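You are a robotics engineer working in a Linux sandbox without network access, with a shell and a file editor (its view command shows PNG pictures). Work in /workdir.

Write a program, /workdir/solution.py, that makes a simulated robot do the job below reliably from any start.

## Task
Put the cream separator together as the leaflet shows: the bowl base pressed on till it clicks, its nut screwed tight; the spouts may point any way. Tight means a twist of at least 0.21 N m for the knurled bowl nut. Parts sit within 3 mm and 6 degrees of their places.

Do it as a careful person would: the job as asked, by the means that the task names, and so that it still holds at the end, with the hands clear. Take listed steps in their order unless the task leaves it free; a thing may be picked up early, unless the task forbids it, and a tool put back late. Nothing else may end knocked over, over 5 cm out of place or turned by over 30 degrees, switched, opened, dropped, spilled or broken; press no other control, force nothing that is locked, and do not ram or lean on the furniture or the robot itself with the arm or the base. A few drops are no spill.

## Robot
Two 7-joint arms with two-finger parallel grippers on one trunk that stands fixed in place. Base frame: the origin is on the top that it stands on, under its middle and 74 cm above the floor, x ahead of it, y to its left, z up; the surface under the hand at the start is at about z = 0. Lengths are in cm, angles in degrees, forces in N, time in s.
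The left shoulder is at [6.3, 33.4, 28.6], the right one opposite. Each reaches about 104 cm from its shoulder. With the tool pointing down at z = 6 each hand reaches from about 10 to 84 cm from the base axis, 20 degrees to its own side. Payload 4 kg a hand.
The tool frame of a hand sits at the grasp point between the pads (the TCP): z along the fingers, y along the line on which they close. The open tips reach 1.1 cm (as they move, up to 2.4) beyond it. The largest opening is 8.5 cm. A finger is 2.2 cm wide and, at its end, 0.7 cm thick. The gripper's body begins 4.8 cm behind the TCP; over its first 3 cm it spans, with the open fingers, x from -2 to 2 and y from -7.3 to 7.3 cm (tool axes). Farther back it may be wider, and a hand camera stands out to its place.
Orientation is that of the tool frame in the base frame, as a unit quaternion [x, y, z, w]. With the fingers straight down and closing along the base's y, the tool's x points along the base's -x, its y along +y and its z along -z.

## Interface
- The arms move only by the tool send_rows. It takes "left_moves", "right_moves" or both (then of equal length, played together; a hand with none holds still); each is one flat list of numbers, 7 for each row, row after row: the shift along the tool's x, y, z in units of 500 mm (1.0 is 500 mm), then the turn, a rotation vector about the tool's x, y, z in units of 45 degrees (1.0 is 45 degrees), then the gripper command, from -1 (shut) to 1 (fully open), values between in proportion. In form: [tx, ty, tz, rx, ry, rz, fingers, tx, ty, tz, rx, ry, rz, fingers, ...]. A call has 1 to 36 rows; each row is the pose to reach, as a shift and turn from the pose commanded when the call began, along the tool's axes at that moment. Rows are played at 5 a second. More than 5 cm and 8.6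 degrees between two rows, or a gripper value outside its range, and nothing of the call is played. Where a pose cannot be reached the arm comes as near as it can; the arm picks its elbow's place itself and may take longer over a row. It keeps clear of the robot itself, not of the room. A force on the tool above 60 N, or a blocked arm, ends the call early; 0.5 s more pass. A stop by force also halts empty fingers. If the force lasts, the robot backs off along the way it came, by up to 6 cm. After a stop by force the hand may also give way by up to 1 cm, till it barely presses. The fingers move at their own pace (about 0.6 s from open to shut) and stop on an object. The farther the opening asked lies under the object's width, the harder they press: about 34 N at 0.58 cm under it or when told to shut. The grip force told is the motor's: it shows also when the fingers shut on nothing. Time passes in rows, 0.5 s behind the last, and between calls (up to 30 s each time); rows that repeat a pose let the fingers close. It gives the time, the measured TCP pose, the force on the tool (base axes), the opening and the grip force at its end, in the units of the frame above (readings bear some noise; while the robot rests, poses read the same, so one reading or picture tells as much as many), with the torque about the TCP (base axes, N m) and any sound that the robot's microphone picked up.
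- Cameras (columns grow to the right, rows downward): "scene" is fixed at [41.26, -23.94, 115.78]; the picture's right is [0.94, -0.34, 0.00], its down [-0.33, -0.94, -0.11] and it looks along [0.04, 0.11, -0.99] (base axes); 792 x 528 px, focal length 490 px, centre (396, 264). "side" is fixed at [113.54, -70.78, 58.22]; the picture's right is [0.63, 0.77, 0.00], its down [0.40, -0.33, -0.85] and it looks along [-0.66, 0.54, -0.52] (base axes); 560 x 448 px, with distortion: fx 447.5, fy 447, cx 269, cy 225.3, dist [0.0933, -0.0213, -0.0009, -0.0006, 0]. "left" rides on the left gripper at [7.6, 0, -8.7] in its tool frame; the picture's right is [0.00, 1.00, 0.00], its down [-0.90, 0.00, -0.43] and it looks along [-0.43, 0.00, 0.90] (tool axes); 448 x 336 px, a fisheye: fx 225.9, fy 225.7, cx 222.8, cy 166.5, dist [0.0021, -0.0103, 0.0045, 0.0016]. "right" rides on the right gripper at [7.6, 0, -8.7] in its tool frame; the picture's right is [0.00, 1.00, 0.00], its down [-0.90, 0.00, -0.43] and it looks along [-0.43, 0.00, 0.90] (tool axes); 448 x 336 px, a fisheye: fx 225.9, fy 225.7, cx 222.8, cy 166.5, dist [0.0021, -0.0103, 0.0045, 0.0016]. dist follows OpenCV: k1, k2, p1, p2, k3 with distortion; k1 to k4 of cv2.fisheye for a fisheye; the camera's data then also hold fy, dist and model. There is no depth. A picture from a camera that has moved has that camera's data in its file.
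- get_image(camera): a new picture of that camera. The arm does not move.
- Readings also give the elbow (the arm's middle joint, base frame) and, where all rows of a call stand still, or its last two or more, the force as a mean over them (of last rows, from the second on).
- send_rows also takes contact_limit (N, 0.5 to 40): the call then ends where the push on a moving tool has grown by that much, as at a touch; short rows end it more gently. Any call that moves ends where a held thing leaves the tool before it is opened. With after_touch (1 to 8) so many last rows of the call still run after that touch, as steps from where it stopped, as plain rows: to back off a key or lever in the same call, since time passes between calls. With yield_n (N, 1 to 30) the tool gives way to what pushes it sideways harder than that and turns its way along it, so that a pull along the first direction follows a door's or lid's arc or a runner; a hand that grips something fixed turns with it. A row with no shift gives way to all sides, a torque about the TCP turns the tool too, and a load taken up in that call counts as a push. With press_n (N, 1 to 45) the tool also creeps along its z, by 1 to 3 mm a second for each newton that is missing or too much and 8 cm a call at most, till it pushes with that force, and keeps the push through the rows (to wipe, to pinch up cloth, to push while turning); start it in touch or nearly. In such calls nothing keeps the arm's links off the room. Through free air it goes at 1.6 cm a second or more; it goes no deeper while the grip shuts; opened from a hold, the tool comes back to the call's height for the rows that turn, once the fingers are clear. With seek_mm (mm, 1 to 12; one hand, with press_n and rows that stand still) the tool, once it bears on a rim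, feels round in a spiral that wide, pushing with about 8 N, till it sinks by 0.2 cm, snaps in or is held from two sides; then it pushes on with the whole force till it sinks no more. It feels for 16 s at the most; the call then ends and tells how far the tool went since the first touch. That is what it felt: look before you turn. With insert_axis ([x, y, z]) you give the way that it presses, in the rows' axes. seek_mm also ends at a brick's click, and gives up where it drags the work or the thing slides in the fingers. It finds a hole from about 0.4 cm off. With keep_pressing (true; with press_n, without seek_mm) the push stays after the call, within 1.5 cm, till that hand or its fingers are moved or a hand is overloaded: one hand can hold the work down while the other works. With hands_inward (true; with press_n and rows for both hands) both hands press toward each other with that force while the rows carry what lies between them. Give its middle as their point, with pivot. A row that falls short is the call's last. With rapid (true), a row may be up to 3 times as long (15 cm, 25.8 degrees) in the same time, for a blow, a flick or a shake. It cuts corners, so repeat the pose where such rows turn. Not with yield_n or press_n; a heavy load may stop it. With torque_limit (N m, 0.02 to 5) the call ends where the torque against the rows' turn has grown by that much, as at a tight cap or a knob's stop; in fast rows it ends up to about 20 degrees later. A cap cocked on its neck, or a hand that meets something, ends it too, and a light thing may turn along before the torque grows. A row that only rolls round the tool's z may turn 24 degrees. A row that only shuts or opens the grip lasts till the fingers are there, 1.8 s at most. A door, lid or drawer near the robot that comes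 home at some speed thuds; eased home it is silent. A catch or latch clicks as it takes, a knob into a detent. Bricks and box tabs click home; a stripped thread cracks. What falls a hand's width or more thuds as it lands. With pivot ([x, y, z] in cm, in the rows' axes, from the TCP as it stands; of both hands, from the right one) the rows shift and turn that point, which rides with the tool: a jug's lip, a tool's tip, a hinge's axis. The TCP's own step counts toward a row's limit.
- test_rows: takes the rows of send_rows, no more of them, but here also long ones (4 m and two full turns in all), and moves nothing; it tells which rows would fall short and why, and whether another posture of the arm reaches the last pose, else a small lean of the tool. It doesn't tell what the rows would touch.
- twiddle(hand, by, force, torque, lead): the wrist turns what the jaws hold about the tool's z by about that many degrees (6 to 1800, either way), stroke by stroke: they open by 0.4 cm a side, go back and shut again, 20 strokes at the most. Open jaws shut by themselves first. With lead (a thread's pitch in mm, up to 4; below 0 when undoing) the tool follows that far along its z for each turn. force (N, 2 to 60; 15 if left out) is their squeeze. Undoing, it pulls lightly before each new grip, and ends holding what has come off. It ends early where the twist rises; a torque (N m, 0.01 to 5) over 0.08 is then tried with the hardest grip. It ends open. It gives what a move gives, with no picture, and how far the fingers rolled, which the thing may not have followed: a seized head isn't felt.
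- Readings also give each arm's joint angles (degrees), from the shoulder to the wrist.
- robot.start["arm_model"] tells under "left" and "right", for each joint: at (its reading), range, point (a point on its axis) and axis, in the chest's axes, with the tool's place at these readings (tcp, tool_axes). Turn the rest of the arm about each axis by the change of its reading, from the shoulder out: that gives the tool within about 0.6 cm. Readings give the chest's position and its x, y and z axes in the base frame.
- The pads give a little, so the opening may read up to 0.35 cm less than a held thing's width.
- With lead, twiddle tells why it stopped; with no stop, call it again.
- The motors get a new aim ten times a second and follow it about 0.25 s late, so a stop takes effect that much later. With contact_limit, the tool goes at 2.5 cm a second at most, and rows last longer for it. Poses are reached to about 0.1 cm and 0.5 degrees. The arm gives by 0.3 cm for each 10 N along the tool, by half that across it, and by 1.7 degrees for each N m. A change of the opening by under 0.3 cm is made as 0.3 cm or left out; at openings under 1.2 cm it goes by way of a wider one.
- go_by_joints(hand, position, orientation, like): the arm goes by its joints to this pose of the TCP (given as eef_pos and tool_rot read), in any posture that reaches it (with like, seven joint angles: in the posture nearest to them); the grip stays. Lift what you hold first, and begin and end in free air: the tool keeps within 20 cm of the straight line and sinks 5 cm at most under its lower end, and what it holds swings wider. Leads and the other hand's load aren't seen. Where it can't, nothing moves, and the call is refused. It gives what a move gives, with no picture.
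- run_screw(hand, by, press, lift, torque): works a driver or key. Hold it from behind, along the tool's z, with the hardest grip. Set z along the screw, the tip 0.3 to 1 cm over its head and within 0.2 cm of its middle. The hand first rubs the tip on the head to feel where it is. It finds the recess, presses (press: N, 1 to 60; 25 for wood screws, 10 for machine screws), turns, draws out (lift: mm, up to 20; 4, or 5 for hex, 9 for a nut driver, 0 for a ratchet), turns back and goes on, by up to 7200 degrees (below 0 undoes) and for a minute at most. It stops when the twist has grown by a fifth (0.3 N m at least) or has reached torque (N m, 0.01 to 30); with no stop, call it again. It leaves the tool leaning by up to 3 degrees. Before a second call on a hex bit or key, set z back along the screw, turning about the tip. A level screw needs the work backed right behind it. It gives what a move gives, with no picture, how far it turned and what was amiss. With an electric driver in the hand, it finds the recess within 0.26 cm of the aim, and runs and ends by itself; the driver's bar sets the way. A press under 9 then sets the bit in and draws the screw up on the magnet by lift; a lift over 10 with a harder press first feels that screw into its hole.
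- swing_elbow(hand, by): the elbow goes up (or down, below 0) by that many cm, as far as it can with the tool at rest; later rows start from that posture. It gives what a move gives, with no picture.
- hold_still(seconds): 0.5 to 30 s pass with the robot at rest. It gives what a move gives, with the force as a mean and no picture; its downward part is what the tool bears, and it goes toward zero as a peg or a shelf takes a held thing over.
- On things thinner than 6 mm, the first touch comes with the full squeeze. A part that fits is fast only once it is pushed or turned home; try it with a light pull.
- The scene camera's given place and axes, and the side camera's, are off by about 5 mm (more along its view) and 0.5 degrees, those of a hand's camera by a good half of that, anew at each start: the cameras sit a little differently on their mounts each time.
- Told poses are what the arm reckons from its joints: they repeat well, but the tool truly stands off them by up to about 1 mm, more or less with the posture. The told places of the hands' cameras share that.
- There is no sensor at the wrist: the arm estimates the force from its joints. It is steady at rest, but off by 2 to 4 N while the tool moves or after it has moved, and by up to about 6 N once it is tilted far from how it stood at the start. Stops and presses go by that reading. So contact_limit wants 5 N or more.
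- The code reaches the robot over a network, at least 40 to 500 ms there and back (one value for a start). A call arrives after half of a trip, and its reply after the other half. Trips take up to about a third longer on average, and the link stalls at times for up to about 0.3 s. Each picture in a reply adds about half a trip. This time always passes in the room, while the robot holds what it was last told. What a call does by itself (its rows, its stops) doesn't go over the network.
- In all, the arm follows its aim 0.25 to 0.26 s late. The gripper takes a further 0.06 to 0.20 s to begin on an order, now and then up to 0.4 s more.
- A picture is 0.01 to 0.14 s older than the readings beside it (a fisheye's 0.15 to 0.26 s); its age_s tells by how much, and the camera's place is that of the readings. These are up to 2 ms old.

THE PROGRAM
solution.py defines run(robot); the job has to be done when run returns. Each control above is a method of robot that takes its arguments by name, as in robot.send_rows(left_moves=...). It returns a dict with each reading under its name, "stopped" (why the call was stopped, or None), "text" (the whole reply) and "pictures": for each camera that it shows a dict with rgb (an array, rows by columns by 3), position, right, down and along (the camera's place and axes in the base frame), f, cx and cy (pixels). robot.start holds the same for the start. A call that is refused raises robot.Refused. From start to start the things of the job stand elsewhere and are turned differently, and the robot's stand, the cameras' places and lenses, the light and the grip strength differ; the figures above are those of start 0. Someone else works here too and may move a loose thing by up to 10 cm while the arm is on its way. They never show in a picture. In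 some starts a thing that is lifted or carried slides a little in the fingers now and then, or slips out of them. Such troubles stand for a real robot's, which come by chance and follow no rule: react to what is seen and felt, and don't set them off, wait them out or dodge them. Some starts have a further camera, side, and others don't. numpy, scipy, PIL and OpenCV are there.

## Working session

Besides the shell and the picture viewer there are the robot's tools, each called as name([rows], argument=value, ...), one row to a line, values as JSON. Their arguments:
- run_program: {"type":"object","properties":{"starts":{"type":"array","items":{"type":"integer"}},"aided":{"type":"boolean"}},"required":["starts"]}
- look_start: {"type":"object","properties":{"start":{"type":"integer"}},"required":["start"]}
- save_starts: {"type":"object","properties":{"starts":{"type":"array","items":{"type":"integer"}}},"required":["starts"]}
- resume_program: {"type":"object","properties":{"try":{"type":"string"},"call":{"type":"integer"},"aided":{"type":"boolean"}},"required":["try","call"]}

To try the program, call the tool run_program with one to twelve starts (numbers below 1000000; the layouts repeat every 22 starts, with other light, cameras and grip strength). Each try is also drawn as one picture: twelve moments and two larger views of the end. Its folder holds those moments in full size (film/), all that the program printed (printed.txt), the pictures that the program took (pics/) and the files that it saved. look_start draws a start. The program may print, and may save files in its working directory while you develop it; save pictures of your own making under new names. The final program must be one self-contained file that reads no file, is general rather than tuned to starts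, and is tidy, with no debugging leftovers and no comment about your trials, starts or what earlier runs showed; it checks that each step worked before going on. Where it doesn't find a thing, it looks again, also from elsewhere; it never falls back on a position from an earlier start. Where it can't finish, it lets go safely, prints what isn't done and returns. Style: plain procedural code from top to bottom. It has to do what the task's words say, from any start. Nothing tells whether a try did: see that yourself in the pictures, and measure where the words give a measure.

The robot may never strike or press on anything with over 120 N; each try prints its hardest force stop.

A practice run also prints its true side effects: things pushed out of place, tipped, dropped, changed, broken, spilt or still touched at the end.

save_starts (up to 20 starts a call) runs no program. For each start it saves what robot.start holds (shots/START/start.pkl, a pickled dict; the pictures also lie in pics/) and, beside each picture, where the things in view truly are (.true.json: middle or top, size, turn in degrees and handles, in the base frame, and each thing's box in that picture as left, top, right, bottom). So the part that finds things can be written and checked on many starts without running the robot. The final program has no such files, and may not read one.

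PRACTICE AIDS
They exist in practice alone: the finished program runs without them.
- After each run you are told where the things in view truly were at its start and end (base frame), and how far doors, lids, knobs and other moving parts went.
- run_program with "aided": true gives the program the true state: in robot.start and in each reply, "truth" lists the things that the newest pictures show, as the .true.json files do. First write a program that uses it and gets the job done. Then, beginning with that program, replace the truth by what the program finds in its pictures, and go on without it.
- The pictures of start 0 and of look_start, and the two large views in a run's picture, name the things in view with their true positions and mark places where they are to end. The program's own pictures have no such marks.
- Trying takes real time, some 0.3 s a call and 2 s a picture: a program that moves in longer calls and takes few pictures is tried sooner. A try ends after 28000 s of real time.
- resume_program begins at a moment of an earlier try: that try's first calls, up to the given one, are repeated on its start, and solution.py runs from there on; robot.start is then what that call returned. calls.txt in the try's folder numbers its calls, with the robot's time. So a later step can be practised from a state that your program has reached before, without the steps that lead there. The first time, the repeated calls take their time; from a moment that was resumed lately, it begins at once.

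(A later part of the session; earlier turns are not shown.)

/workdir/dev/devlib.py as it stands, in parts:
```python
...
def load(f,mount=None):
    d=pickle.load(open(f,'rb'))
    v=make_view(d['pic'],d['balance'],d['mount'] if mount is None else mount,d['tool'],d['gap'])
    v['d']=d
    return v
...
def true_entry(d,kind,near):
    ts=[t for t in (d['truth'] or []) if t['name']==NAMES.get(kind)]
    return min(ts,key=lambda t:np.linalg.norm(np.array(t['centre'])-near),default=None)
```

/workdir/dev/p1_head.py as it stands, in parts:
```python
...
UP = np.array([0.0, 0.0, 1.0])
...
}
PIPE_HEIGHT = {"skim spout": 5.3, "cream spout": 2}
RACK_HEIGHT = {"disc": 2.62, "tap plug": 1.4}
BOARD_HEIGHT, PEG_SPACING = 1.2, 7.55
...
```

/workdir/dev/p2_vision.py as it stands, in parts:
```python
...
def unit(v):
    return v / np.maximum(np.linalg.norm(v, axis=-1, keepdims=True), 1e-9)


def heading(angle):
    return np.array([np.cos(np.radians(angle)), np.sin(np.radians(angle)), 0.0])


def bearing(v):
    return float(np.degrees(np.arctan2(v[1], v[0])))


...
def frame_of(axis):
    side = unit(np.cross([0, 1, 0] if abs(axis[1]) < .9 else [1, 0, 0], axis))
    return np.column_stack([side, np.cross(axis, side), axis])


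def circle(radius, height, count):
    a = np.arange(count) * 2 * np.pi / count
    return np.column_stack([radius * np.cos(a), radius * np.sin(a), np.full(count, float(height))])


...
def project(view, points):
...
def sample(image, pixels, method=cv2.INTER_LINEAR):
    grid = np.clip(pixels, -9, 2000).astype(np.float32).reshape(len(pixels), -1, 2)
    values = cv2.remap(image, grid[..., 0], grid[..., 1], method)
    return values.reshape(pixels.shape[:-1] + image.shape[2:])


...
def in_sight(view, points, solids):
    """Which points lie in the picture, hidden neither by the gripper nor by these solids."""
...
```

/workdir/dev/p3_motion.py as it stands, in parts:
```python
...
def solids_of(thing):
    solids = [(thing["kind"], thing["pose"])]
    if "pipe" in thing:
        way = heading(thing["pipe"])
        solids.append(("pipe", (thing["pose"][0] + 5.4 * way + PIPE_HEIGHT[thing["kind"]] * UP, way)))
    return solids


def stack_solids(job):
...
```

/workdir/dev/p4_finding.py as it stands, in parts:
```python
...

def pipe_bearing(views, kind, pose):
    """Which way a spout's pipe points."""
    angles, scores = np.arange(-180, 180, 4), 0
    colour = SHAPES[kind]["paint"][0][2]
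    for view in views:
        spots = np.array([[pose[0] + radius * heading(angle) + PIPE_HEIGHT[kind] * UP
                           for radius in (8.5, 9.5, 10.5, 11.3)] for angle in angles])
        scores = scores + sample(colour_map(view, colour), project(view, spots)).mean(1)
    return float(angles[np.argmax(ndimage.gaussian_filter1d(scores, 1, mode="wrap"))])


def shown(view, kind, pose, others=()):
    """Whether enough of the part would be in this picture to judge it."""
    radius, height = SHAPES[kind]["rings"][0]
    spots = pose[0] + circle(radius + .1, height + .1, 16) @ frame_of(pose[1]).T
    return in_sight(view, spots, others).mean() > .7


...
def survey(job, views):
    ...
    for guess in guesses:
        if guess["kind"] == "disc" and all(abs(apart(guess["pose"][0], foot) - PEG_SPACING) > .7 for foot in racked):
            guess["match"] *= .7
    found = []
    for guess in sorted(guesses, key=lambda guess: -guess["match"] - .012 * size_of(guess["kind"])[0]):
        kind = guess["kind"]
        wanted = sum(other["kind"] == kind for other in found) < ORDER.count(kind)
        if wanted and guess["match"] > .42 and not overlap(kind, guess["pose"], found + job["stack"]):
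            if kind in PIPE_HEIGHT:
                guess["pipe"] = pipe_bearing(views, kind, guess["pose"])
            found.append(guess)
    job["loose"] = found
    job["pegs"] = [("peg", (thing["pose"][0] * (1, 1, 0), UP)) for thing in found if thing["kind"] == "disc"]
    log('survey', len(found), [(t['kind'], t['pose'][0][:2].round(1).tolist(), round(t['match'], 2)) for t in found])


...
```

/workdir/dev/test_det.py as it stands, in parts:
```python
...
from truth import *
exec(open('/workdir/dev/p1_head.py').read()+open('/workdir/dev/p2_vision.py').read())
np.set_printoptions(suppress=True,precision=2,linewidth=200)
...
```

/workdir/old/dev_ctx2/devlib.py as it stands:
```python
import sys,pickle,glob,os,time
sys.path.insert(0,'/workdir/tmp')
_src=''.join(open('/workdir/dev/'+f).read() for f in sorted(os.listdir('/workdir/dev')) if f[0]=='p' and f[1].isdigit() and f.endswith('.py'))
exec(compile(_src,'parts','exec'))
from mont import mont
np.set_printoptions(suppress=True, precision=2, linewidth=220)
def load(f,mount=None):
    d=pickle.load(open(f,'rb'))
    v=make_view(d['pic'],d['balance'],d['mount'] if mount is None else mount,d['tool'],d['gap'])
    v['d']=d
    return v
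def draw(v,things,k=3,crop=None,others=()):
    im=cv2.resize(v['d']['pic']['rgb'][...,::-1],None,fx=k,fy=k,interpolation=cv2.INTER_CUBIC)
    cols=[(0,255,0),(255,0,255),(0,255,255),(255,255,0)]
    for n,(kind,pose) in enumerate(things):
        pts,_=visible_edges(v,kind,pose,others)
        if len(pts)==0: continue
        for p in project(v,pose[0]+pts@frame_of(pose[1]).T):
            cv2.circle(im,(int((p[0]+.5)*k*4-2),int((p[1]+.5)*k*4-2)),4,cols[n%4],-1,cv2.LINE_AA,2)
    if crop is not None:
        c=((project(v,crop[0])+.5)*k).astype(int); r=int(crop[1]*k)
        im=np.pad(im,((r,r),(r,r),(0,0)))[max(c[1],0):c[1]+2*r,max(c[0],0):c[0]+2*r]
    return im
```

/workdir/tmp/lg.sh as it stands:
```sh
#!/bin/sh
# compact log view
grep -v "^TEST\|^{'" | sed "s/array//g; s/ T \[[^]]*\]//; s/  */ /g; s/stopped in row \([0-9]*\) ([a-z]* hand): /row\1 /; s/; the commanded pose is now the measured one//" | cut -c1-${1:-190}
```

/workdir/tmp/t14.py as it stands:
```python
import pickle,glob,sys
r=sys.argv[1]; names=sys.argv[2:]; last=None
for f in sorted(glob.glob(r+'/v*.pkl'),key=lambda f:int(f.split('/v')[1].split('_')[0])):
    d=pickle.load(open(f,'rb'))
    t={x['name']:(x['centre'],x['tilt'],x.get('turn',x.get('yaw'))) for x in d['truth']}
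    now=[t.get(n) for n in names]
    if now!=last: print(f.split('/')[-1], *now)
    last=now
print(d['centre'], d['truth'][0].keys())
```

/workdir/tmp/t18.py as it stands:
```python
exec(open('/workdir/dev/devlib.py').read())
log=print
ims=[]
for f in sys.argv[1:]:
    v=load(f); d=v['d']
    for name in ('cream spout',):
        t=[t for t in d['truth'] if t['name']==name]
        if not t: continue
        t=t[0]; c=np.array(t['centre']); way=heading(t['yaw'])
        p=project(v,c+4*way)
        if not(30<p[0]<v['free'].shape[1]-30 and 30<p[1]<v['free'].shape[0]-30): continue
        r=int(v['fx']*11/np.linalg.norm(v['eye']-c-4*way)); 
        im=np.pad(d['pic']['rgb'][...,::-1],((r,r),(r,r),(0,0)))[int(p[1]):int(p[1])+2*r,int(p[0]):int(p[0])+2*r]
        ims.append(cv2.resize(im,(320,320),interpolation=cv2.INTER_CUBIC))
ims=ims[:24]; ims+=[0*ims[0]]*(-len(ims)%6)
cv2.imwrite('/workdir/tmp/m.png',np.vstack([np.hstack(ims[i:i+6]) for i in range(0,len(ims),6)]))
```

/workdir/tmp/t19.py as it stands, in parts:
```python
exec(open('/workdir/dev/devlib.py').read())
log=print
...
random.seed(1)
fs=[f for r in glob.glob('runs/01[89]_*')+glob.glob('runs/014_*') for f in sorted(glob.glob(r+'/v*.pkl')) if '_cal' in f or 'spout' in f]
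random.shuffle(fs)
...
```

```bash
cd /workdir; cp -r dev old/dev_ctx6; python3 - <<'E'
import re
def sub(f,a,b,n=1):
    s=open(f).read(); assert s.count(a)>=1,(f,a); 
    if n==1: assert s.count(a)==1,(f,a,s.count(a))
    open(f,'w').write(s.replace(a,b))
sub('dev/p1_head.py','''PIPE_HEIGHT = {"skim spout": 5.3, "cream spout": 2}
''','''# A spout's pipe: its height, and the mix of log(R/G), log(G/B) and brightness in which it stands out.
PIPES = {"skim spout": (5.3, (-1, -1, -.2)), "cream spout": (1.4, (1, 1, 1))}
''')
sub('dev/p3_motion.py','''    solids = [(thing["kind"], thing["pose"])]
    if "pipe" in thing:
        way = heading(thing["pipe"])
        solids.append(("pipe", (thing["pose"][0] + 5.4 * way + PIPE_HEIGHT[thing["kind"]] * UP, way)))
    return solids
''','''    solids = [(thing["kind"], thing["pose"])]
    if "pipe" in thing:
        foot, axis = thing["pose"]
        way = unit(np.cross(axis, heading(thing["pipe"] - 90)))
        solids.append(("pipe", (foot + 5.4 * way + PIPES[thing["kind"]][0] * axis, way)))
    return solids
''')
s=open('dev/p4_finding.py').read()
a=s.index('def pipe_bearing'); b=s.index('def shown')
s=s[:a]+'''def find_pipe(views, thing):
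    """Note which way a spout's pipe points, unless that is known and the pictures hide it."""
    kind, pose = thing["kind"], thing["pose"]
    if kind not in PIPES:
        return
    height, mix = PIPES[kind]
    ways, votes = circle(1, 0, 120)[:, None] @ frame_of(pose[1]).T, 0
    spine = pose[0] + np.arange(7, 11.6, .75)[:, None] * ways + height * pose[1]
    for view in views:
        tint = (np.dstack([view["chroma"], view["light"]]) @ mix).astype(np.float32)
        across = 1.6 * unit(np.cross(ways, view["eye"] - spine))
        middle, *sides = (sample(tint, project(view, spine + side * across)) for side in (0, -1, 1))
        seen = in_sight(view, spine.reshape(-1, 3), [(kind, pose)]).reshape(middle.shape)
        votes = votes + (np.clip((middle - np.max(sides, 0)) / .25, -1, 1) * seen).mean(1)
    votes = ndimage.gaussian_filter1d(votes, 1, mode="wrap")
    log('pipe', kind, len(views), bearing(ways[np.argmax(votes), 0]), votes.max(), thing.get('pipe'))
    if votes.max() > .3 or "pipe" not in thing:
        thing["pipe"] = bearing(ways[np.argmax(votes), 0])


'''+s[b:]
open('dev/p4_finding.py','w').write(s)
sub('dev/p4_finding.py','''            if kind in PIPE_HEIGHT:
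                guess["pipe"] = pipe_bearing(views, kind, guess["pose"])
''','''            find_pipe(views, guess)
''')
sub('dev/p4_finding.py','''        if kind in PIPE_HEIGHT:
            thing["pipe"] = pipe_bearing([view], kind, thing["pose"])
''','''        find_pipe([view], thing)
''')
sub('dev/p4_finding.py','''            if kind in PIPE_HEIGHT:
                thing["pipe"] = pipe_bearing(views, kind, pose)
''','''            find_pipe(views, thing)
''')
E
cat > tmp/t20.py <<'E'
exec(open('/workdir/dev/devlib.py').read())
L=[]
def log(*a): L.append(a)
res={}
for r in sorted(glob.glob('runs/01[89]_*')+glob.glob('runs/014_*')+glob.glob('runs/013_*')):
    cal={k:[] for k in PIPES}
    for f in sorted(glob.glob(r+'/v*.pkl')):
        if not('_cal' in f or 'spout' in f): continue
        v=load(f); d=v['d']
        if not d['truth']: continue
        for kind in PIPES:
            t=true_entry(d,kind,np.zeros(3))
            if not t or t['tilt']>1: continue
            if '_cal' not in f and kind.replace(' ','') not in f: continue
            way=heading(t['yaw']); foot=np.array(t['centre'])-3.22*way-t['size'][2]/2*UP
            pose=(foot,UP)
            if '_cal' in f: cal[kind].append((v,pose,t['yaw'])); continue
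            th=dict(kind=kind,pose=pose); find_pipe([v],th)
            e=int((th['pipe']-t['yaw']+180)%360-180)
            res.setdefault((kind,'table' if foot[2]<.3 else 'up'),[]).append((e,round(float(L[-1][4]),2),f))
    for kind,l in cal.items():
        if l:
            th=dict(kind=kind,pose=l[-1][1]); find_pipe([l[0][0]]+[x[0] for x in l[-6:]],th)
            res.setdefault((kind,'survey'),[]).append((int((th['pipe']-l[-1][2]+180)%360-180),round(float(L[-1][4]),2),r))
for k,l in res.items():
    a=np.array([x[:2] for x in l]); print(k,len(a))
    for lo,hi in ((-1,.1),(.1,.2),(.2,.3),(.3,.4),(.4,.5),(.5,.6),(.6,2),(2,9)):
        m=(a[:,1]>=lo)&(a[:,1]<hi)
        if m.any(): print('  ',lo,hi,m.sum(),'bad',(abs(a[m,0])>10).sum(),'p90',np.percentile(abs(a[m,0]),90))
    print([x for x in l if abs(x[0])>10 and x[1]>.25])
E
time python3 tmp/t20.py
```

```text
('skim spout', 'table') 122
   -1 0.1 16 bad 15 p90 174.0
   0.1 0.2 3 bad 1 p90 78.0
   0.2 0.3 10 bad 0 p90 2.0999999999999996
   0.3 0.4 6 bad 0 p90 2.5
   0.4 0.5 14 bad 0 p90 3.0
   0.5 0.6 23 bad 0 p90 1.8000000000000007
   0.6 2 50 bad 0 p90 2.0
[]
('skim spout', 'up') 44
   -1 0.1 1 bad 1 p90 109.0
   0.1 0.2 8 bad 5 p90 116.3
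   0.2 0.3 9 bad 4 p90 88.8
   0.3 0.4 6 bad 0 p90 1.0
   0.4 0.5 2 bad 0 p90 0.0
   0.5 0.6 6 bad 0 p90 1.0
   0.6 2 12 bad 0 p90 1.0
[]
('cream spout', 'table') 131
   -1 0.1 46 bad 43 p90 163.0
   0.1 0.2 4 bad 1 p90 72.40000000000002
   0.2 0.3 14 bad 0 p90 1.0
   0.3 0.4 15 bad 0 p90 2.0
   0.4 0.5 6 bad 0 p90 0.0
   0.5 0.6 7 bad 1 p90 5.400000000000004
   0.6 2 39 bad 0 p90 1.2000000000000028
[(-12, 0.5, 'runs/019_start7/v109_left_creamspout.pkl')]
('cream spout', 'up') 42
   -1 0.1 7 bad 7 p90 152.4
   0.1 0.2 12 bad 11 p90 137.7
   0.2 0.3 12 bad 8 p90 116.7
   0.3 0.4 6 bad 3 p90 98.5
   0.4 0.5 1 bad 0 p90 0.0
   0.6 2 4 bad 0 p90 0.0
[(129, 0.38, 'runs/013_start15/v120_left_creamspout.pkl'), (74, 0.26, 'runs/013_start2/v158_right_creamspout.pkl'), (68, 0.34, 'runs/013_start2/v161_right_creamspout.pkl'), (118, 0.26, 'runs/018_start13/v351_right_creamspout.pkl'), (46, 0.39, 'runs/019_start11/v127_right_creamspout.pkl'), (68, 0.28, 'runs/019_start8/v074_right_creamspout.pkl')]
('skim spout', 'survey') 34
   0.4 0.5 1 bad 0 p90 0.0
   0.5 0.6 3 bad 0 p90 2.6
   0.6 2 16 bad 0 p90 3.0
   2 9 14 bad 0 p90 2.700000000000001
[]
('cream spout', 'survey') 34
   -1 0.1 6 bad 4 p90 137.5
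   0.1 0.2 2 bad 2 p90 85.2
   0.3 0.4 1 bad 0 p90 0.0
   0.5 0.6 1 bad 0 p90 1.0
   0.6 2 8 bad 0 p90 2.5999999999999996
   2 9 16 bad 0 p90 2.0
[]
real	0m28.895s
user	0m27.030s
sys	0m0.744s
```

```bash
cd /workdir; cat >> tmp/t20.py <<'E'
print([x for x in res['cream spout','survey'] if x[1]<.55])
E
python3 tmp/t20.py | tail -1; python3 tmp/t18.py runs/018_start14/v0[0-4]*.pkl runs/019_start4/v0[0-4]*.pkl
```

```text
[(-21, 0.02, 'runs/013_start5'), (95, 0.0, 'runs/014_start10'), (-33, 0.1, 'runs/014_start4'), (-22, 0.04, 'runs/014_start6'), (-91, 0.15, 'runs/014_start7'), (5, 0.03, 'runs/014_start9'), (-180, -0.0, 'runs/019_start4'), (0, 0.35, 'runs/019_start5'), (-3, 0.05, 'runs/019_start9')]
```

View /workdir/tmp/m.png

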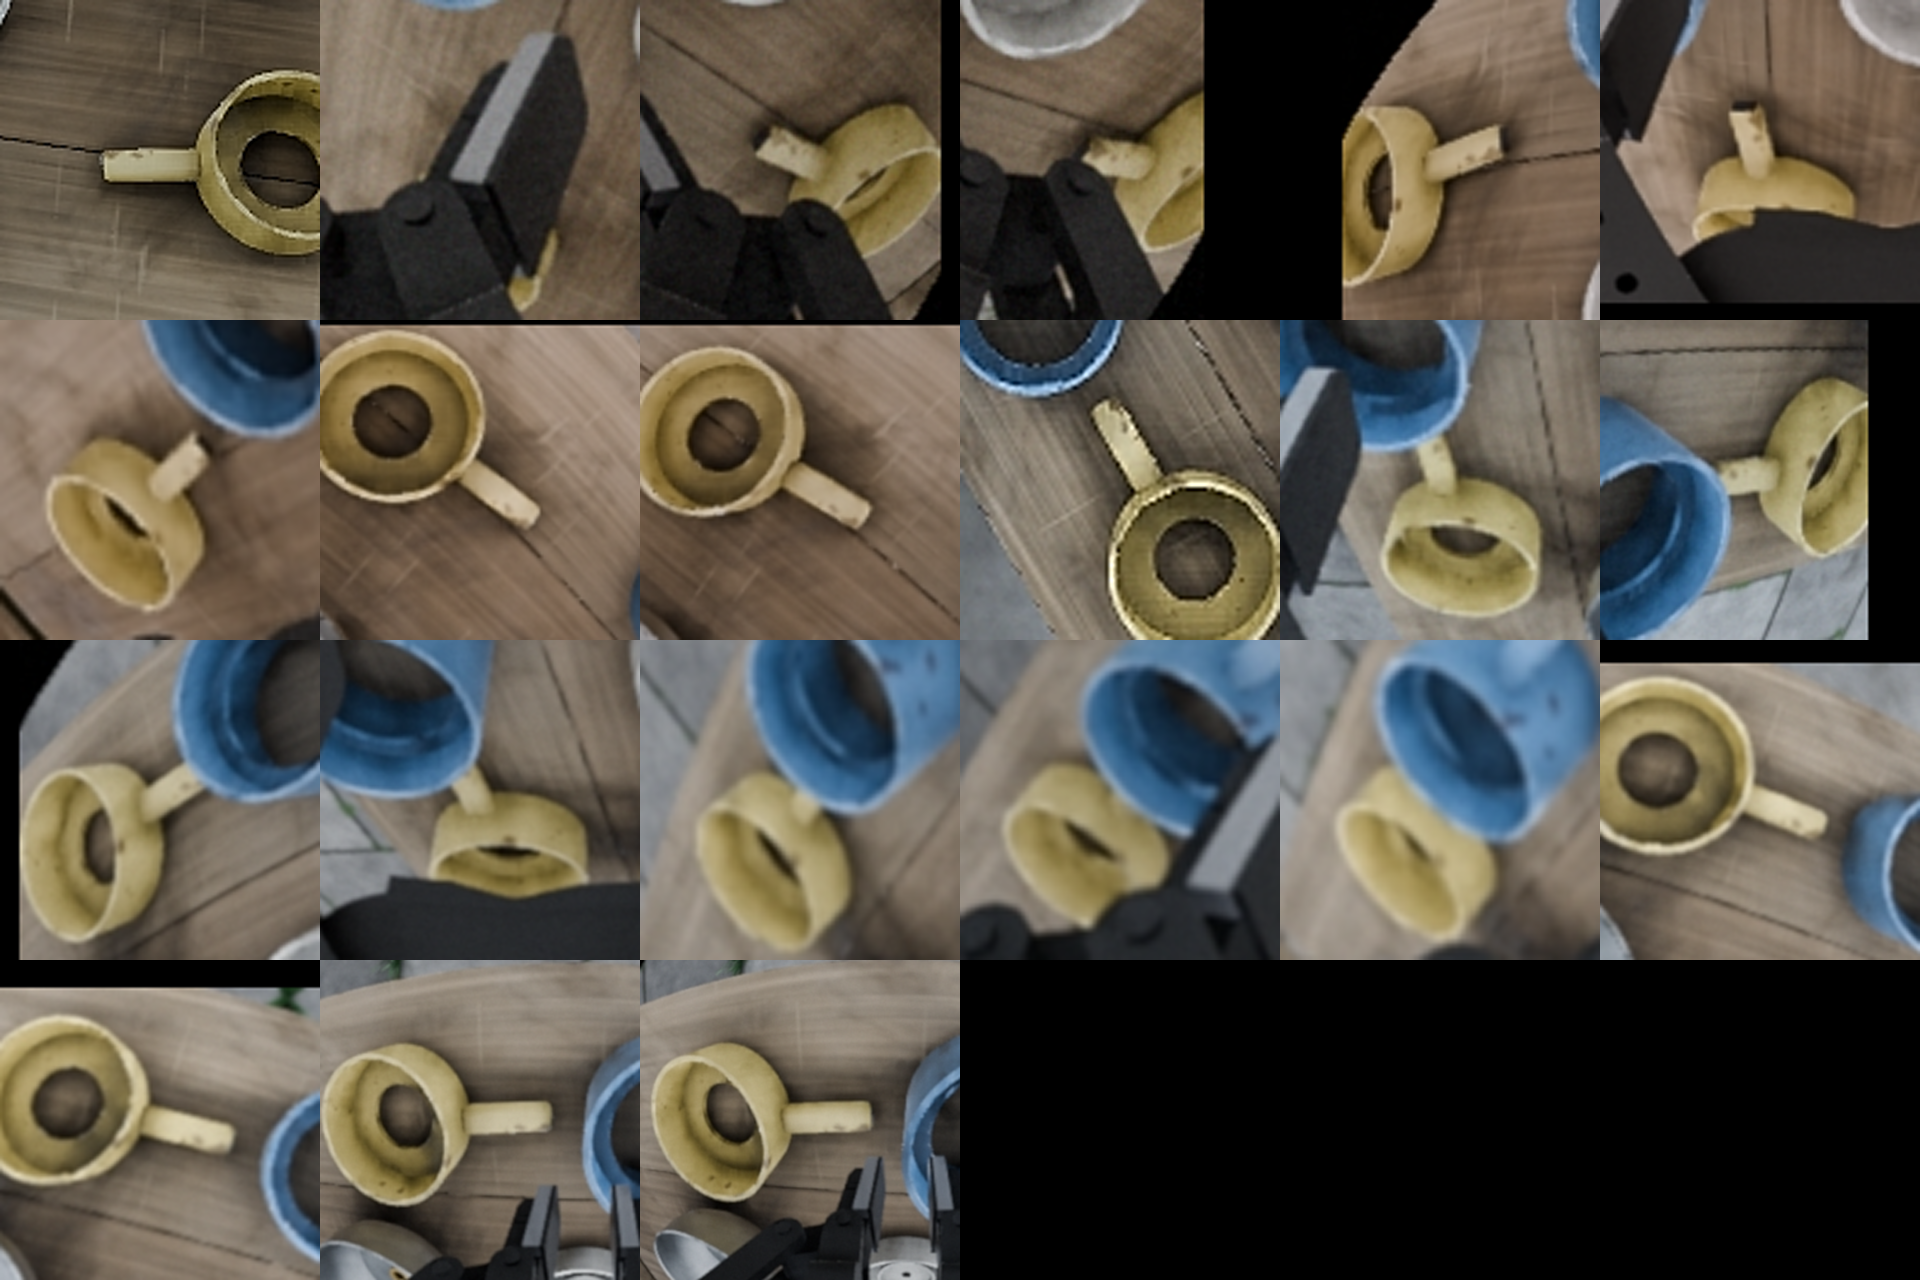

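```bash
cd /workdir; sed -i 's|np.max(sides, 0)) / .25, -1, 1)|np.max(sides, 0)) / .25, -.15, 1)|' dev/p4_finding.py; python3 tmp/t20.py | cut -c1-600
```

```text
('skim spout', 'table') 122
   -1 0.1 14 bad 14 p90 171.20000000000002
   0.1 0.2 2 bad 1 p90 87.6
   0.2 0.3 7 bad 1 p90 9.400000000000006
   0.3 0.4 9 bad 0 p90 3.0
   0.4 0.5 10 bad 0 p90 2.0
   0.5 0.6 19 bad 0 p90 3.0
   0.6 2 61 bad 0 p90 2.0
[(19, 0.26, 'runs/014_start10/v222_right_skimspout.pkl')]
('skim spout', 'up') 44
   0.1 0.2 6 bad 5 p90 116.5
   0.2 0.3 9 bad 3 p90 96.80000000000001
   0.3 0.4 5 bad 1 p90 46.60000000000001
   0.4 0.5 4 bad 0 p90 1.0
   0.5 0.6 7 bad 0 p90 1.0
   0.6 2 13 bad 0 p90 1.0
[(77, 0.32, 'runs/019_start2/v053_right_skimspout.pkl')]
('cream spout', 'table') 131
   -1 0.1 43 bad 41 p90 163.0
   0.1 0.2 6 bad 3 p90 171.0
   0.2 0.3 14 bad 0 p90 1.0
   0.3 0.4 9 bad 0 p90 2.0
   0.4 0.5 11 bad 0 p90 3.0
   0.5 0.6 5 bad 1 p90 7.600000000000001
   0.6 2 43 bad 0 p90 1.0
[(-12, 0.59, 'runs/019_start7/v109_left_creamspout.pkl')]
('cream spout', 'up') 42
   0.1 0.2 2 bad 2 p90 149.7
   0.2 0.3 12 bad 12 p90 139.8
   0.3 0.4 19 bad 15 p90 141.4
   0.4 0.5 5 bad 4 p90 130.2
   0.6 2 4 bad 0 p90 0.0
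[(134, 0.29, 'runs/013_start1/v137_left_creamspout.pkl'), (131, 0.42, 'runs/013_start1/v143_left_creamspout.pkl'), (128, 0.39, 'runs/013_start1/v146_left_creamspout.pkl'), (143, 0.33, 'runs/013_start11/v136_right_creamspout.pkl'), (143, 0.35, 'runs/013_start11/v142_right_creamspout.pkl'), (47, 0.36, 'runs/013_start11/v145_right_creamspout.pkl'), (129, 0.43, 'runs/013_start15/v120_left_creamspout.pkl'), (138, 0.29, 'runs/013_start15/v126_left_creamspout.pkl'), (140, 0.26, 'runs/013_start15/v129_left_creamspout.pkl'), (125, 0.3, 'runs/013_start2/v152_right_creamspout.pkl'), (74, 0.33, 'runs/013_
('skim spout', 'survey') 34
   2 9 34 bad 0 p90 3.0
[]
('cream spout', 'survey') 34
   -1 0.1 2 bad 2 p90 87.6
   0.1 0.2 2 bad 2 p90 86.8
   0.5 0.6 1 bad 0 p90 5.0
   0.6 2 11 bad 0 p90 3.0
   2 9 18 bad 0 p90 2.0
[]
[(-21, 0.05, 'runs/013_start5'), (95, 0.0, 'runs/014_start10'), (-49, 0.11, 'runs/014_start6'), (-91, 0.16, 'runs/014_start7'), (5, 0.54, 'runs/014_start9')]
```

```bash
cd /workdir; for s in 2 5; do awk '/== fit tap plug 0/,0' runs/019_start$s/log.txt | grep -v "^  #" | tmp/lg.sh 200 | head -40; echo; done; python3 tmp/t14.py runs/019_start2 "tap plug" | cut -c1-200;  python3 tmp/t14.py runs/019_start5 "tap plug" | cut -c1-200
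```

```text
== fit tap plug 0
plan tap plug right [-25.87 0. 0. ] 5.8
spot tap plug [ 41.42 -40.32 1.4 ] [(([ 41.69, -40.36, 1.4 ]), 0.75)]
spot disc [ 50.42 -47.74 2.62] [(([ 49.56, -47.94, 2.62]), 0.57), (([ 49.19, -55.42, 2.62]), 0.88), (([ 49.15, -62.89, 2.62]), 0.85)]
plan tap plug right [-10.85 0. 0. ] 5.9
spot tap plug [ 41.69 -40.36 1.4 ] [(([ 41.72, -40.36, 1.4 ]), 0.75)]
 true in tool tap plug [-0.02 -0.02 3.93] tilt 0 [41.7, -40.3, 5.1]
gripped tap plug [ 41.72 -40.36 1.4 ] [ 41.68 -40.4 1.4 ] [0. 0. 1.] 0.76 gap 2.16
FORCED DROP tap plug row 6
== fit tap plug 1
likeliest tap plug [(([ 38.41, -44.75, 2.44]), ([1. , 0.01, 0. ]), 0.66), (([ 39.28, -56.84, 4.77]), ([-0.04, -0.87, -0.49]), 0.51), (([ 45.37, -42.91, 2.24]), ([0. , 0.01, 1. ]), 0.29)]
likeliest tap plug [(([ 38.45, -44.75, 2.12]), ([1. , 0.02, 0.04]), 0.65), (([ 48.32, -48.21, 5.31]), ([-0.81, 0.28, -0.52]), 0.49), (([ 44.83, -44.77, 0.01]), ([0.04, 0.07, 1. ]), 0.21)]
plan tap plug right [0.94 0. 0. ] passing -0.6
fallen (([ 38.44, -44.84, 2.27]), ([1. , 0.02, 0.04])) 0.6150757172828875
plan tap plug right [1.22 0. 0. ] passing -0.9
fallen (([ 38.44, -44.79, 2.27]), ([1. , 0.02, 0.04])) 0.4373438044563688
touched [ 0.09 -0.12 2.94 0.15 0.25 -0.4 ]
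== fit tap plug 2
likeliest tap plug [(([ 38.38, -44.8 , 2.24]), ([1. , 0.02, 0.01]), 0.65), (([ 45.51, -50.23, 5.36]), ([-0.11, 0.86, -0.5 ]), 0.51), (([ 50.82, -44.3 , 4.65]), ([-0.93, -0.06, -0.35]), 0.5)]
plan tap plug right [1.03 0. 0. ] passing -0.9
fallen (([ 38.39, -44.81, 2.22]), ([1. , 0.02, 0.02])) 0.6513588042415153
plan tap plug right [1.14 0. 0. ] passing -0.9
fallen (([ 38.39, -44.82, 2.27]), ([1. , 0.02, 0.02])) 0.5317889374995554
touched [-0.01 0.35 1.96 0.04 0.23 -0.05]
== fit tap plug 3
likeliest tap plug [(([ 38.4 , -44.73, 2.17]), ([ 1. , -0. , 0.02]), 0.65), (([ 45.61, -49.99, 6.83]), ([-0.12, 0.72, -0.69]), 0.49), (([ 40.28, -62.05, 1.4 ]), ([0.44, 0.89, 0.1 ]), 0.43)]
plan tap plug right [-0.23 0. 0. ] passing -0.8
fallen (([ 38.41, -44.75, 2.15]), ([ 1. , -0. , 0.04])) 0.6652328059333005
plan tap plug right [-0.22 0. 0. ] passing -0.8
fallen (([ 38.4 , -44.74, 2.19]), ([ 1. , -0. , 0.03])) 0.49384900902543466
touched [ 0.06 -0.06 2.96 0.1 0.34 -0.47]
== fit tap plug 4
likeliest tap plug [(([ 38.36, -44.64, 2.35]), ([ 1. , -0.01, -0.05]), 0.65), (([ 50.86, -44.82, 4.66]), ([-0.92, 0.01, -0.38]), 0.49), (([ 48.59, -46.91, 6.96]), ([-0.56, 0.33, -0.76]), 0.48)]
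plan tap plug right [-0.73 8. 0. ] passing -1.8
fallen (([ 38.32, -44.64, 2.39]), ([ 1. , -0.02, -0.03])) 0.6352816754555595
plan tap plug right [-1.1 0. 0. ] passing -0.8
fallen (([ 38.42, -44.64, 2.23]), ([ 1. , -0.02, 0.04])) 0.500985851664736
touched [ 0.11 0.01 2.81 -0.05 0.13 -0.37]
== fit tap plug 5
likeliest tap plug [(([ 38.1 , -44.68, 3.39]), ([ 0.99, -0.01, -0.16]), 0.57), (([ 50.85, -44.18, 4.53]), ([-0.95, -0.09, -0.3 ]), 0.5), (([ 39.08, -57.45, 3.9 ]), ([-0.02, -0.9 , -0.44]), 0.48)]

== fit tap plug 0
plan tap plug right [-15.98 0. 0. ] 5.9
spot tap plug [ 47. -45.29 1.4 ] [(([ 46.85, -45.38, 1.4 ]), 0.69)]
plan tap plug right [-16.14 0. 0. ] 5.9
spot tap plug [ 46.85 -45.38 1.4 ] [(([ 46.84, -45.38, 1.4 ]), 0.71)]
 true in tool tap plug [-0.22 -0.05 3.87] tilt 0 [46.7, -45.3, 5.1]
gripped tap plug [ 46.84 -45.38 1.4 ] [ 46.85 -45.38 1.4 ] [0. 0. 1.] 0.66 gap 2.11
FORCED DROP tap plug row 10
seated tap plug 1 [ 0.02 -0.04 -0.34] tilt 0.9 match 0.24
seated tap plug 3 [-0.02 0.06 -0.78] tilt 0.7 match 0.33
== fit tap plug 1
likeliest tap plug [(([ 47.15, -37.94, 5.71]), ([ 0.6 , 0.06, -0.8 ]), 0.45), (([ 41.17, -29.94, 19.54]), ([-0.06, -0.01, 1. ]), 0.41), (([ 53.39, -38.43, 3.38]), ([-0.08, -0.95, -0.29]), 0.31)]
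likeliest tap plug [(([ 44.82, -38.53, 1. ]), ([0.98, 0.19, 0.03]), 0.61), (([ 41.19, -30.04, 20.4 ]), ([0., 0., 1.]), 0.0), (([ 44.26, -38.49, 4.05]), ([0.97, 0.18, 0.17]), 0.0)]
== fit tap plug 2
likeliest tap plug [(([ 44.8 , -38.5 , 0.97]), ([0.98, 0.17, 0.03]), 0.6), (([ 54.12, -54.42, 5.33]), ([-0.18, -0.67, -0.72]), 0.43), (([ 44.82, -38.53, 1. ]), ([0.98, 0.19, 0.03]), 0.0)]
== fit tap plug 3
likeliest tap plug [(([ 44.8 , -38.45, 0.84]), ([0.98, 0.17, 0.05]), 0.61), (([ 30.35, -55.19, 7.47]), ([ 0.1 , -0.01, -0.99]), 0.58), (([ 45.89, -38.63, 7.28]), ([ 0.73, 0.19, -0.65]), 0.41)]
== fit tap plug 4
likeliest tap plug [(([ 44.82, -38.5 , 0.75]), ([0.98, 0.18, 0.07]), 0.6), (([ 30.55, -55.88, 7.6 ]), ([ 0.09, 0.11, -0.99]), 0.56), (([ 53.74, -54.24, 5.54]), ([ 0.21, -0.65, -0.73]), 0.39)]
== fit tap plug 5
likeliest tap plug [(([ 44.84, -38.53, 0.79]), ([0.98, 0.18, 0.09]), 0.59), (([ 45.71, -38.45, 6.9 ]), ([ 0.77, 0.16, -0.62]), 0.42), (([ 28.53, -56.57, 0.78]), ([0.05, 0.06, 1. ]), 0.11)]
== fit tap plug 6
likeliest tap plug [(([ 44.78, -38.54, 1.04]), ([0.98, 0.19, 0.01]), 0.58), (([ 28.56, -56.67, 0.29]), ([-0.1 , 0.05, 0.99]), 0.13), (([ 44.84, -38.53, 0.79]), ([0.98, 0.18, 0.09]), 0.0)]
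== fit tap plug 7
likeliest tap plug [(([ 44.81, -38.46, 0.84]), ([0.98, 0.19, 0.03]), 0.58), (([ 44.78, -38.54, 1.04]), ([0.98, 0.19, 0.01]), 0.0), (([ 47.92, -54.11, 1.18]), ([-0. , -0.99, -0.15]), 0.0)]
LOST tap plug
seated tank 3 [-0.04 -0.03 0.35] tilt 1.3 match 0.67
seated tap plug 3 [-0.06 0.01 -0.81] tilt 1.0 match 0.30
END tank 5 cpu 651 rss 344

v004_scene_cal.pkl ([41.7, -40.2, 5.1], 0, 90.0)
v265_right_tapplug.pkl ([41.7, -40.3, 5.1], 0, 90.0)
v270_right_tapplug.pkl ([42.1, -44.6, 2.2], 89, 93.0)
v305_right_tapplug.pkl ([42.1, -44.6, 2.2], 89, 91.0)
v360_right_tapplug.pkl ([42.1, -44.5, 2.2], 89, 91.0)
{'left': array([ 35.99170521, -24.96708   ,   0.        ]), 'right': array([ 35.98686305, -25.09157326,   0.        ])} dict_keys(['name', 'centre', 'size', 'yaw', 'tilt', 'foot_top_z'])
v004_scene_cal.pkl ([46.7, -45.3, 5.1], 0, 90.0)
v306_right_tapplug.pkl ([48.2, -37.8, 1.1], 89, -81.0)
{'left': array([ 40.93154855, -30.0356246 ,   0.        ]), 'right': array([ 41.18955736, -30.03930787,   0.        ])} dict_keys(['name', 'centre', 'size', 'yaw', 'tilt', 'foot_top_z'])
```

```bash
cd /workdir; cat > tmp/t21.py <<'E'
import pickle,glob,sys,numpy as np
for r in sorted(glob.glob('runs/01[2-9]_*')):
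    last={}; 
    for f in sorted(glob.glob(r+'/v*.pkl'),key=lambda f:int(f.split('/v')[1].split('_')[0])):
        d=pickle.load(open(f,'rb'))
        for t in d['truth'] or []:
            n=t['name']
            if n=='bowl disc': continue
            if n in last and not last[n].get('taken'):
                a,b=np.array(last[n]['centre']),np.array(t['centre'])
                if b[2]>a[2]+.5 or t['tilt']>3: t['taken']=True
                elif np.linalg.norm(a-b)>1: print(r,f.split('/')[-1],n,a,b,'%.1f'%np.linalg.norm(a-b),'turn',t['yaw']-last[n]['yaw'])
            elif n in last: t['taken']=True
            last[n]=t
E
python3 tmp/t21.py | cut -c1-170
```

```text
runs/012_start0 v073_right_distributor.pkl bowl distributor [ 55.1 -34.6   3. ] [ 52.2 -40.5   3. ] 6.6 turn 3.0
runs/012_start2 v165_right_disc.pkl milk float [ 45.4 -32.4   1.2] [ 46.4 -32.3   1.2] 1.0 turn 2.0
runs/013_start1 v150_left_floatchamber.pkl float chamber [34.4 26.7  1.7] [27.6 27.9  1.7] 6.9 turn 0.0
runs/013_start5 v044_right_hood.pkl bowl hood [ 35.4 -74.5   3.9] [ 34.8 -79.7   3.9] 5.2 turn 1.0
runs/013_start5 v046_right_hood.pkl bowl hood [ 34.8 -79.7   3.9] [ 34.4 -83.3   3.9] 3.6 turn 1.0
runs/014_start10 v052_right_dropdistributor.pkl bowl distributor [ 33.1 -50.    3. ] [ 32.4 -47.7   3. ] 2.4 turn 1.0
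runs/014_start10 v227_right_dropskimspout.pkl skim milk spout [ 47.5 -12.1   3.7] [44.4 -8.3  3.7] 4.9 turn -24.0
runs/014_start10 v244_right_dropcreamspout.pkl cream spout [48.1 12.4  2.4] [46.5 13.9  2.4] 2.2 turn -5.0
runs/014_start10 v261_right_dropfloatchamber.pkl float chamber [ 20.8 -10.7   1.7] [ 19.9 -10.1   1.7] 1.1 turn 0.0
runs/014_start13 v188_right_dropneckeddisc.pkl necked disc [ 30.9 -63.    1.7] [ 31.2 -64.2   1.7] 1.2 turn 13.0
runs/014_start13 v225_right_dropskimspout.pkl skim milk spout [ 54.5 -20.5   3.7] [ 52.2 -15.8   3.7] 5.2 turn -14.0
runs/014_start13 v242_right_dropcreamspout.pkl cream spout [50.5  6.3  2.4] [45.6 10.3  2.4] 6.3 turn -22.0
runs/014_start13 v250_right_floatchamber.pkl float chamber [ 24.4 -17.2   1.7] [ 26.3 -23.8   1.7] 6.9 turn 2.0
runs/014_start21 v050_left_dropdistributor.pkl bowl distributor [35.2 17.1  3. ] [34.2 18.3  3. ] 1.6 turn -1.0
runs/014_start25 v244_left_dropskimspout.pkl skim milk spout [52.8 31.1  3.7] [51.7 36.3  3.7] 5.3 turn -10.0
runs/014_start25 v261_left_dropcreamspout.pkl cream spout [46.3 56.4  2.4] [45.8 57.7  2.4] 1.4 turn -10.0
runs/014_start4 v240_right_dropskimspout.pkl skim milk spout [44.9  2.8  3.7] [43.3  4.6  3.7] 2.4 turn 3.0
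runs/014_start4 v240_right_dropskimspout.pkl cream spout [30.8 16.5  2.4] [29.9 17.3  2.4] 1.2 turn 1.0
runs/014_start4 v257_right_dropcreamspout.pkl cream spout [30.1 17.3  2.4] [29.  16.7  2.4] 1.3 turn -2.0
runs/014_start6 v223_right_dropskimspout.pkl skim milk spout [ 49.  -13.4   3.7] [45.  -8.4  3.7] 6.4 turn -32.0
runs/014_start6 v240_right_dropcreamspout.pkl cream spout [47.9 11.   2.4] [43.1 15.   2.4] 6.2 turn -23.0
runs/014_start7 v239_right_dropskimspout.pkl skim milk spout [ 54.5 -18.1   3.7] [ 53.5 -16.    3.7] 2.3 turn -8.0
runs/014_start7 v256_right_dropcreamspout.pkl cream spout [53.4  7.5  2.4] [52.2  8.4  2.4] 1.5 turn -5.0
runs/014_start9 v208_right_drophood.pkl bowl hood [ 70.1 -48.6   3.9] [ 68.4 -49.1   3.9] 1.8 turn -1.0
runs/014_start9 v242_right_dropskimspout.pkl skim milk spout [44.1  3.9  3.7] [41.4  5.   3.7] 2.9 turn -7.0
runs/014_start9 v276_right_dropfloatchamber.pkl float chamber [29.3 -4.1  1.7] [28.6 -2.5  1.7] 1.7 turn -1.0
runs/017_start2 v303_right_hood.pkl bowl hood [ 32.7 -66.    3.9] [ 33.6 -54.9   3.9] 11.1 turn 34.0
runs/018_start12 v309_right_skimspout.pkl skim milk spout [42.1  7.9  3.7] [32.8  7.8  3.7] 9.3 turn -11.0
runs/018_start13 v259_right_hood.pkl bowl hood [ 36.7 -76.5   3.9] [ 34.9 -69.3   3.9] 7.4 turn -4.0
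runs/018_start15 v245_left_neckeddisc.pkl necked disc [33.4 -3.4  1.7] [34.6 -2.6  1.7] 1.4 turn 5.0
runs/018_start15 v284_left_hood.pkl bowl hood [ 32.2 -13.1   3.9] [33.6 -2.9  3.9] 10.3 turn 21.0
runs/018_start16 v067_right_distributor.pkl bowl distributor [ 36.3 -50.2   3. ] [ 38.2 -57.5   3. ] 7.5 turn -8.0
runs/018_start16 v069_right_distributor.pkl bowl distributor [ 38.2 -57.5   3. ] [ 38.5 -58.5   3. ] 1.0 turn 1.0
runs/018_start17 v101_right_disc.pkl milk float [ 50.3 -37.5   1.2] [ 52.3 -36.9   1.2] 2.1 turn 6.0
runs/018_start20 v109_right_distributor.pkl bowl distributor [ 35.8 -52.8   3. ] [ 37.2 -44.9   3. ] 8.0 turn 17.0
runs/018_start20 v296_right_neckeddisc.pkl necked disc [ 26.4 -54.6   1.7] [ 29.2 -49.3   1.7] 6.0 turn 13.0
runs/018_start20 v342_right_hood.pkl bowl hood [ 30.2 -73.5   3.9] [ 33.4 -61.2   3.9] 12.7 turn 19.0
runs/018_start20 v450_right_skimspout.pkl skim milk spout [ 54.2 -18.7   3.7] [ 52.1 -16.7   3.7] 2.9 turn -12.0
runs/019_start11 v057_right_skimspout.pkl skim milk spout [ 43.6 -19.4   3.7] [ 43.2 -17.6   3.7] 1.8 turn -5.0
runs/019_start11 v141_right_floatchamber.pkl float chamber [ 16.6 -12.3   1.7] [ 17.5 -15.7   1.7] 3.5 turn -19.0
runs/019_start11 v218_right_tank.pkl milk tank [18.3  6.4  3.6] [21.1 -1.7  3.6] 8.6 turn -13.0
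runs/019_start2 v134_right_floatchamber.pkl float chamber [ 26.1 -12.    1.7] [26.8 -9.   1.7] 3.1 turn -34.0
runs/019_start2 v179_right_float.pkl milk float [ 45.3 -32.5   1.2] [ 43.8 -32.6   1.2] 1.5 turn 1.0
runs/019_start2 v217_right_tank.pkl milk tank [23.  12.   3.6] [27.8 -1.7  3.6] 14.5 turn -19.0
runs/019_start4 v078_right_creamspout.pkl cream spout [30.9 16.4  2.4] [ 87.1  32.1 -71.6] 94.2 turn 118.0
runs/019_start5 v098_right_floatchamber.pkl float chamber [ 23.2 -24.1   1.7] [ 28.5 -25.7   1.7] 5.5 turn -30.0
runs/019_start5 v256_right_tank.pkl milk tank [31.2  4.3  3.6] [32.9 -1.1  3.6] 5.7 turn -8.0
runs/019_start6 v064_right_creamspout.pkl milk tank [30.7 12.   3.6] [34.1 20.7  3.6] 9.3 turn 0.0
runs/019_start7 v131_left_creamspout.pkl milk float [ 52.3 -36.2   1.2] [ 50.  -36.7   1.2] 2.4 turn 2.0
runs/019_start8 v166_right_tank.pkl milk tank [30.2  8.1  3.6] [35.2 -9.2  3.6] 18.0 turn -24.0
```

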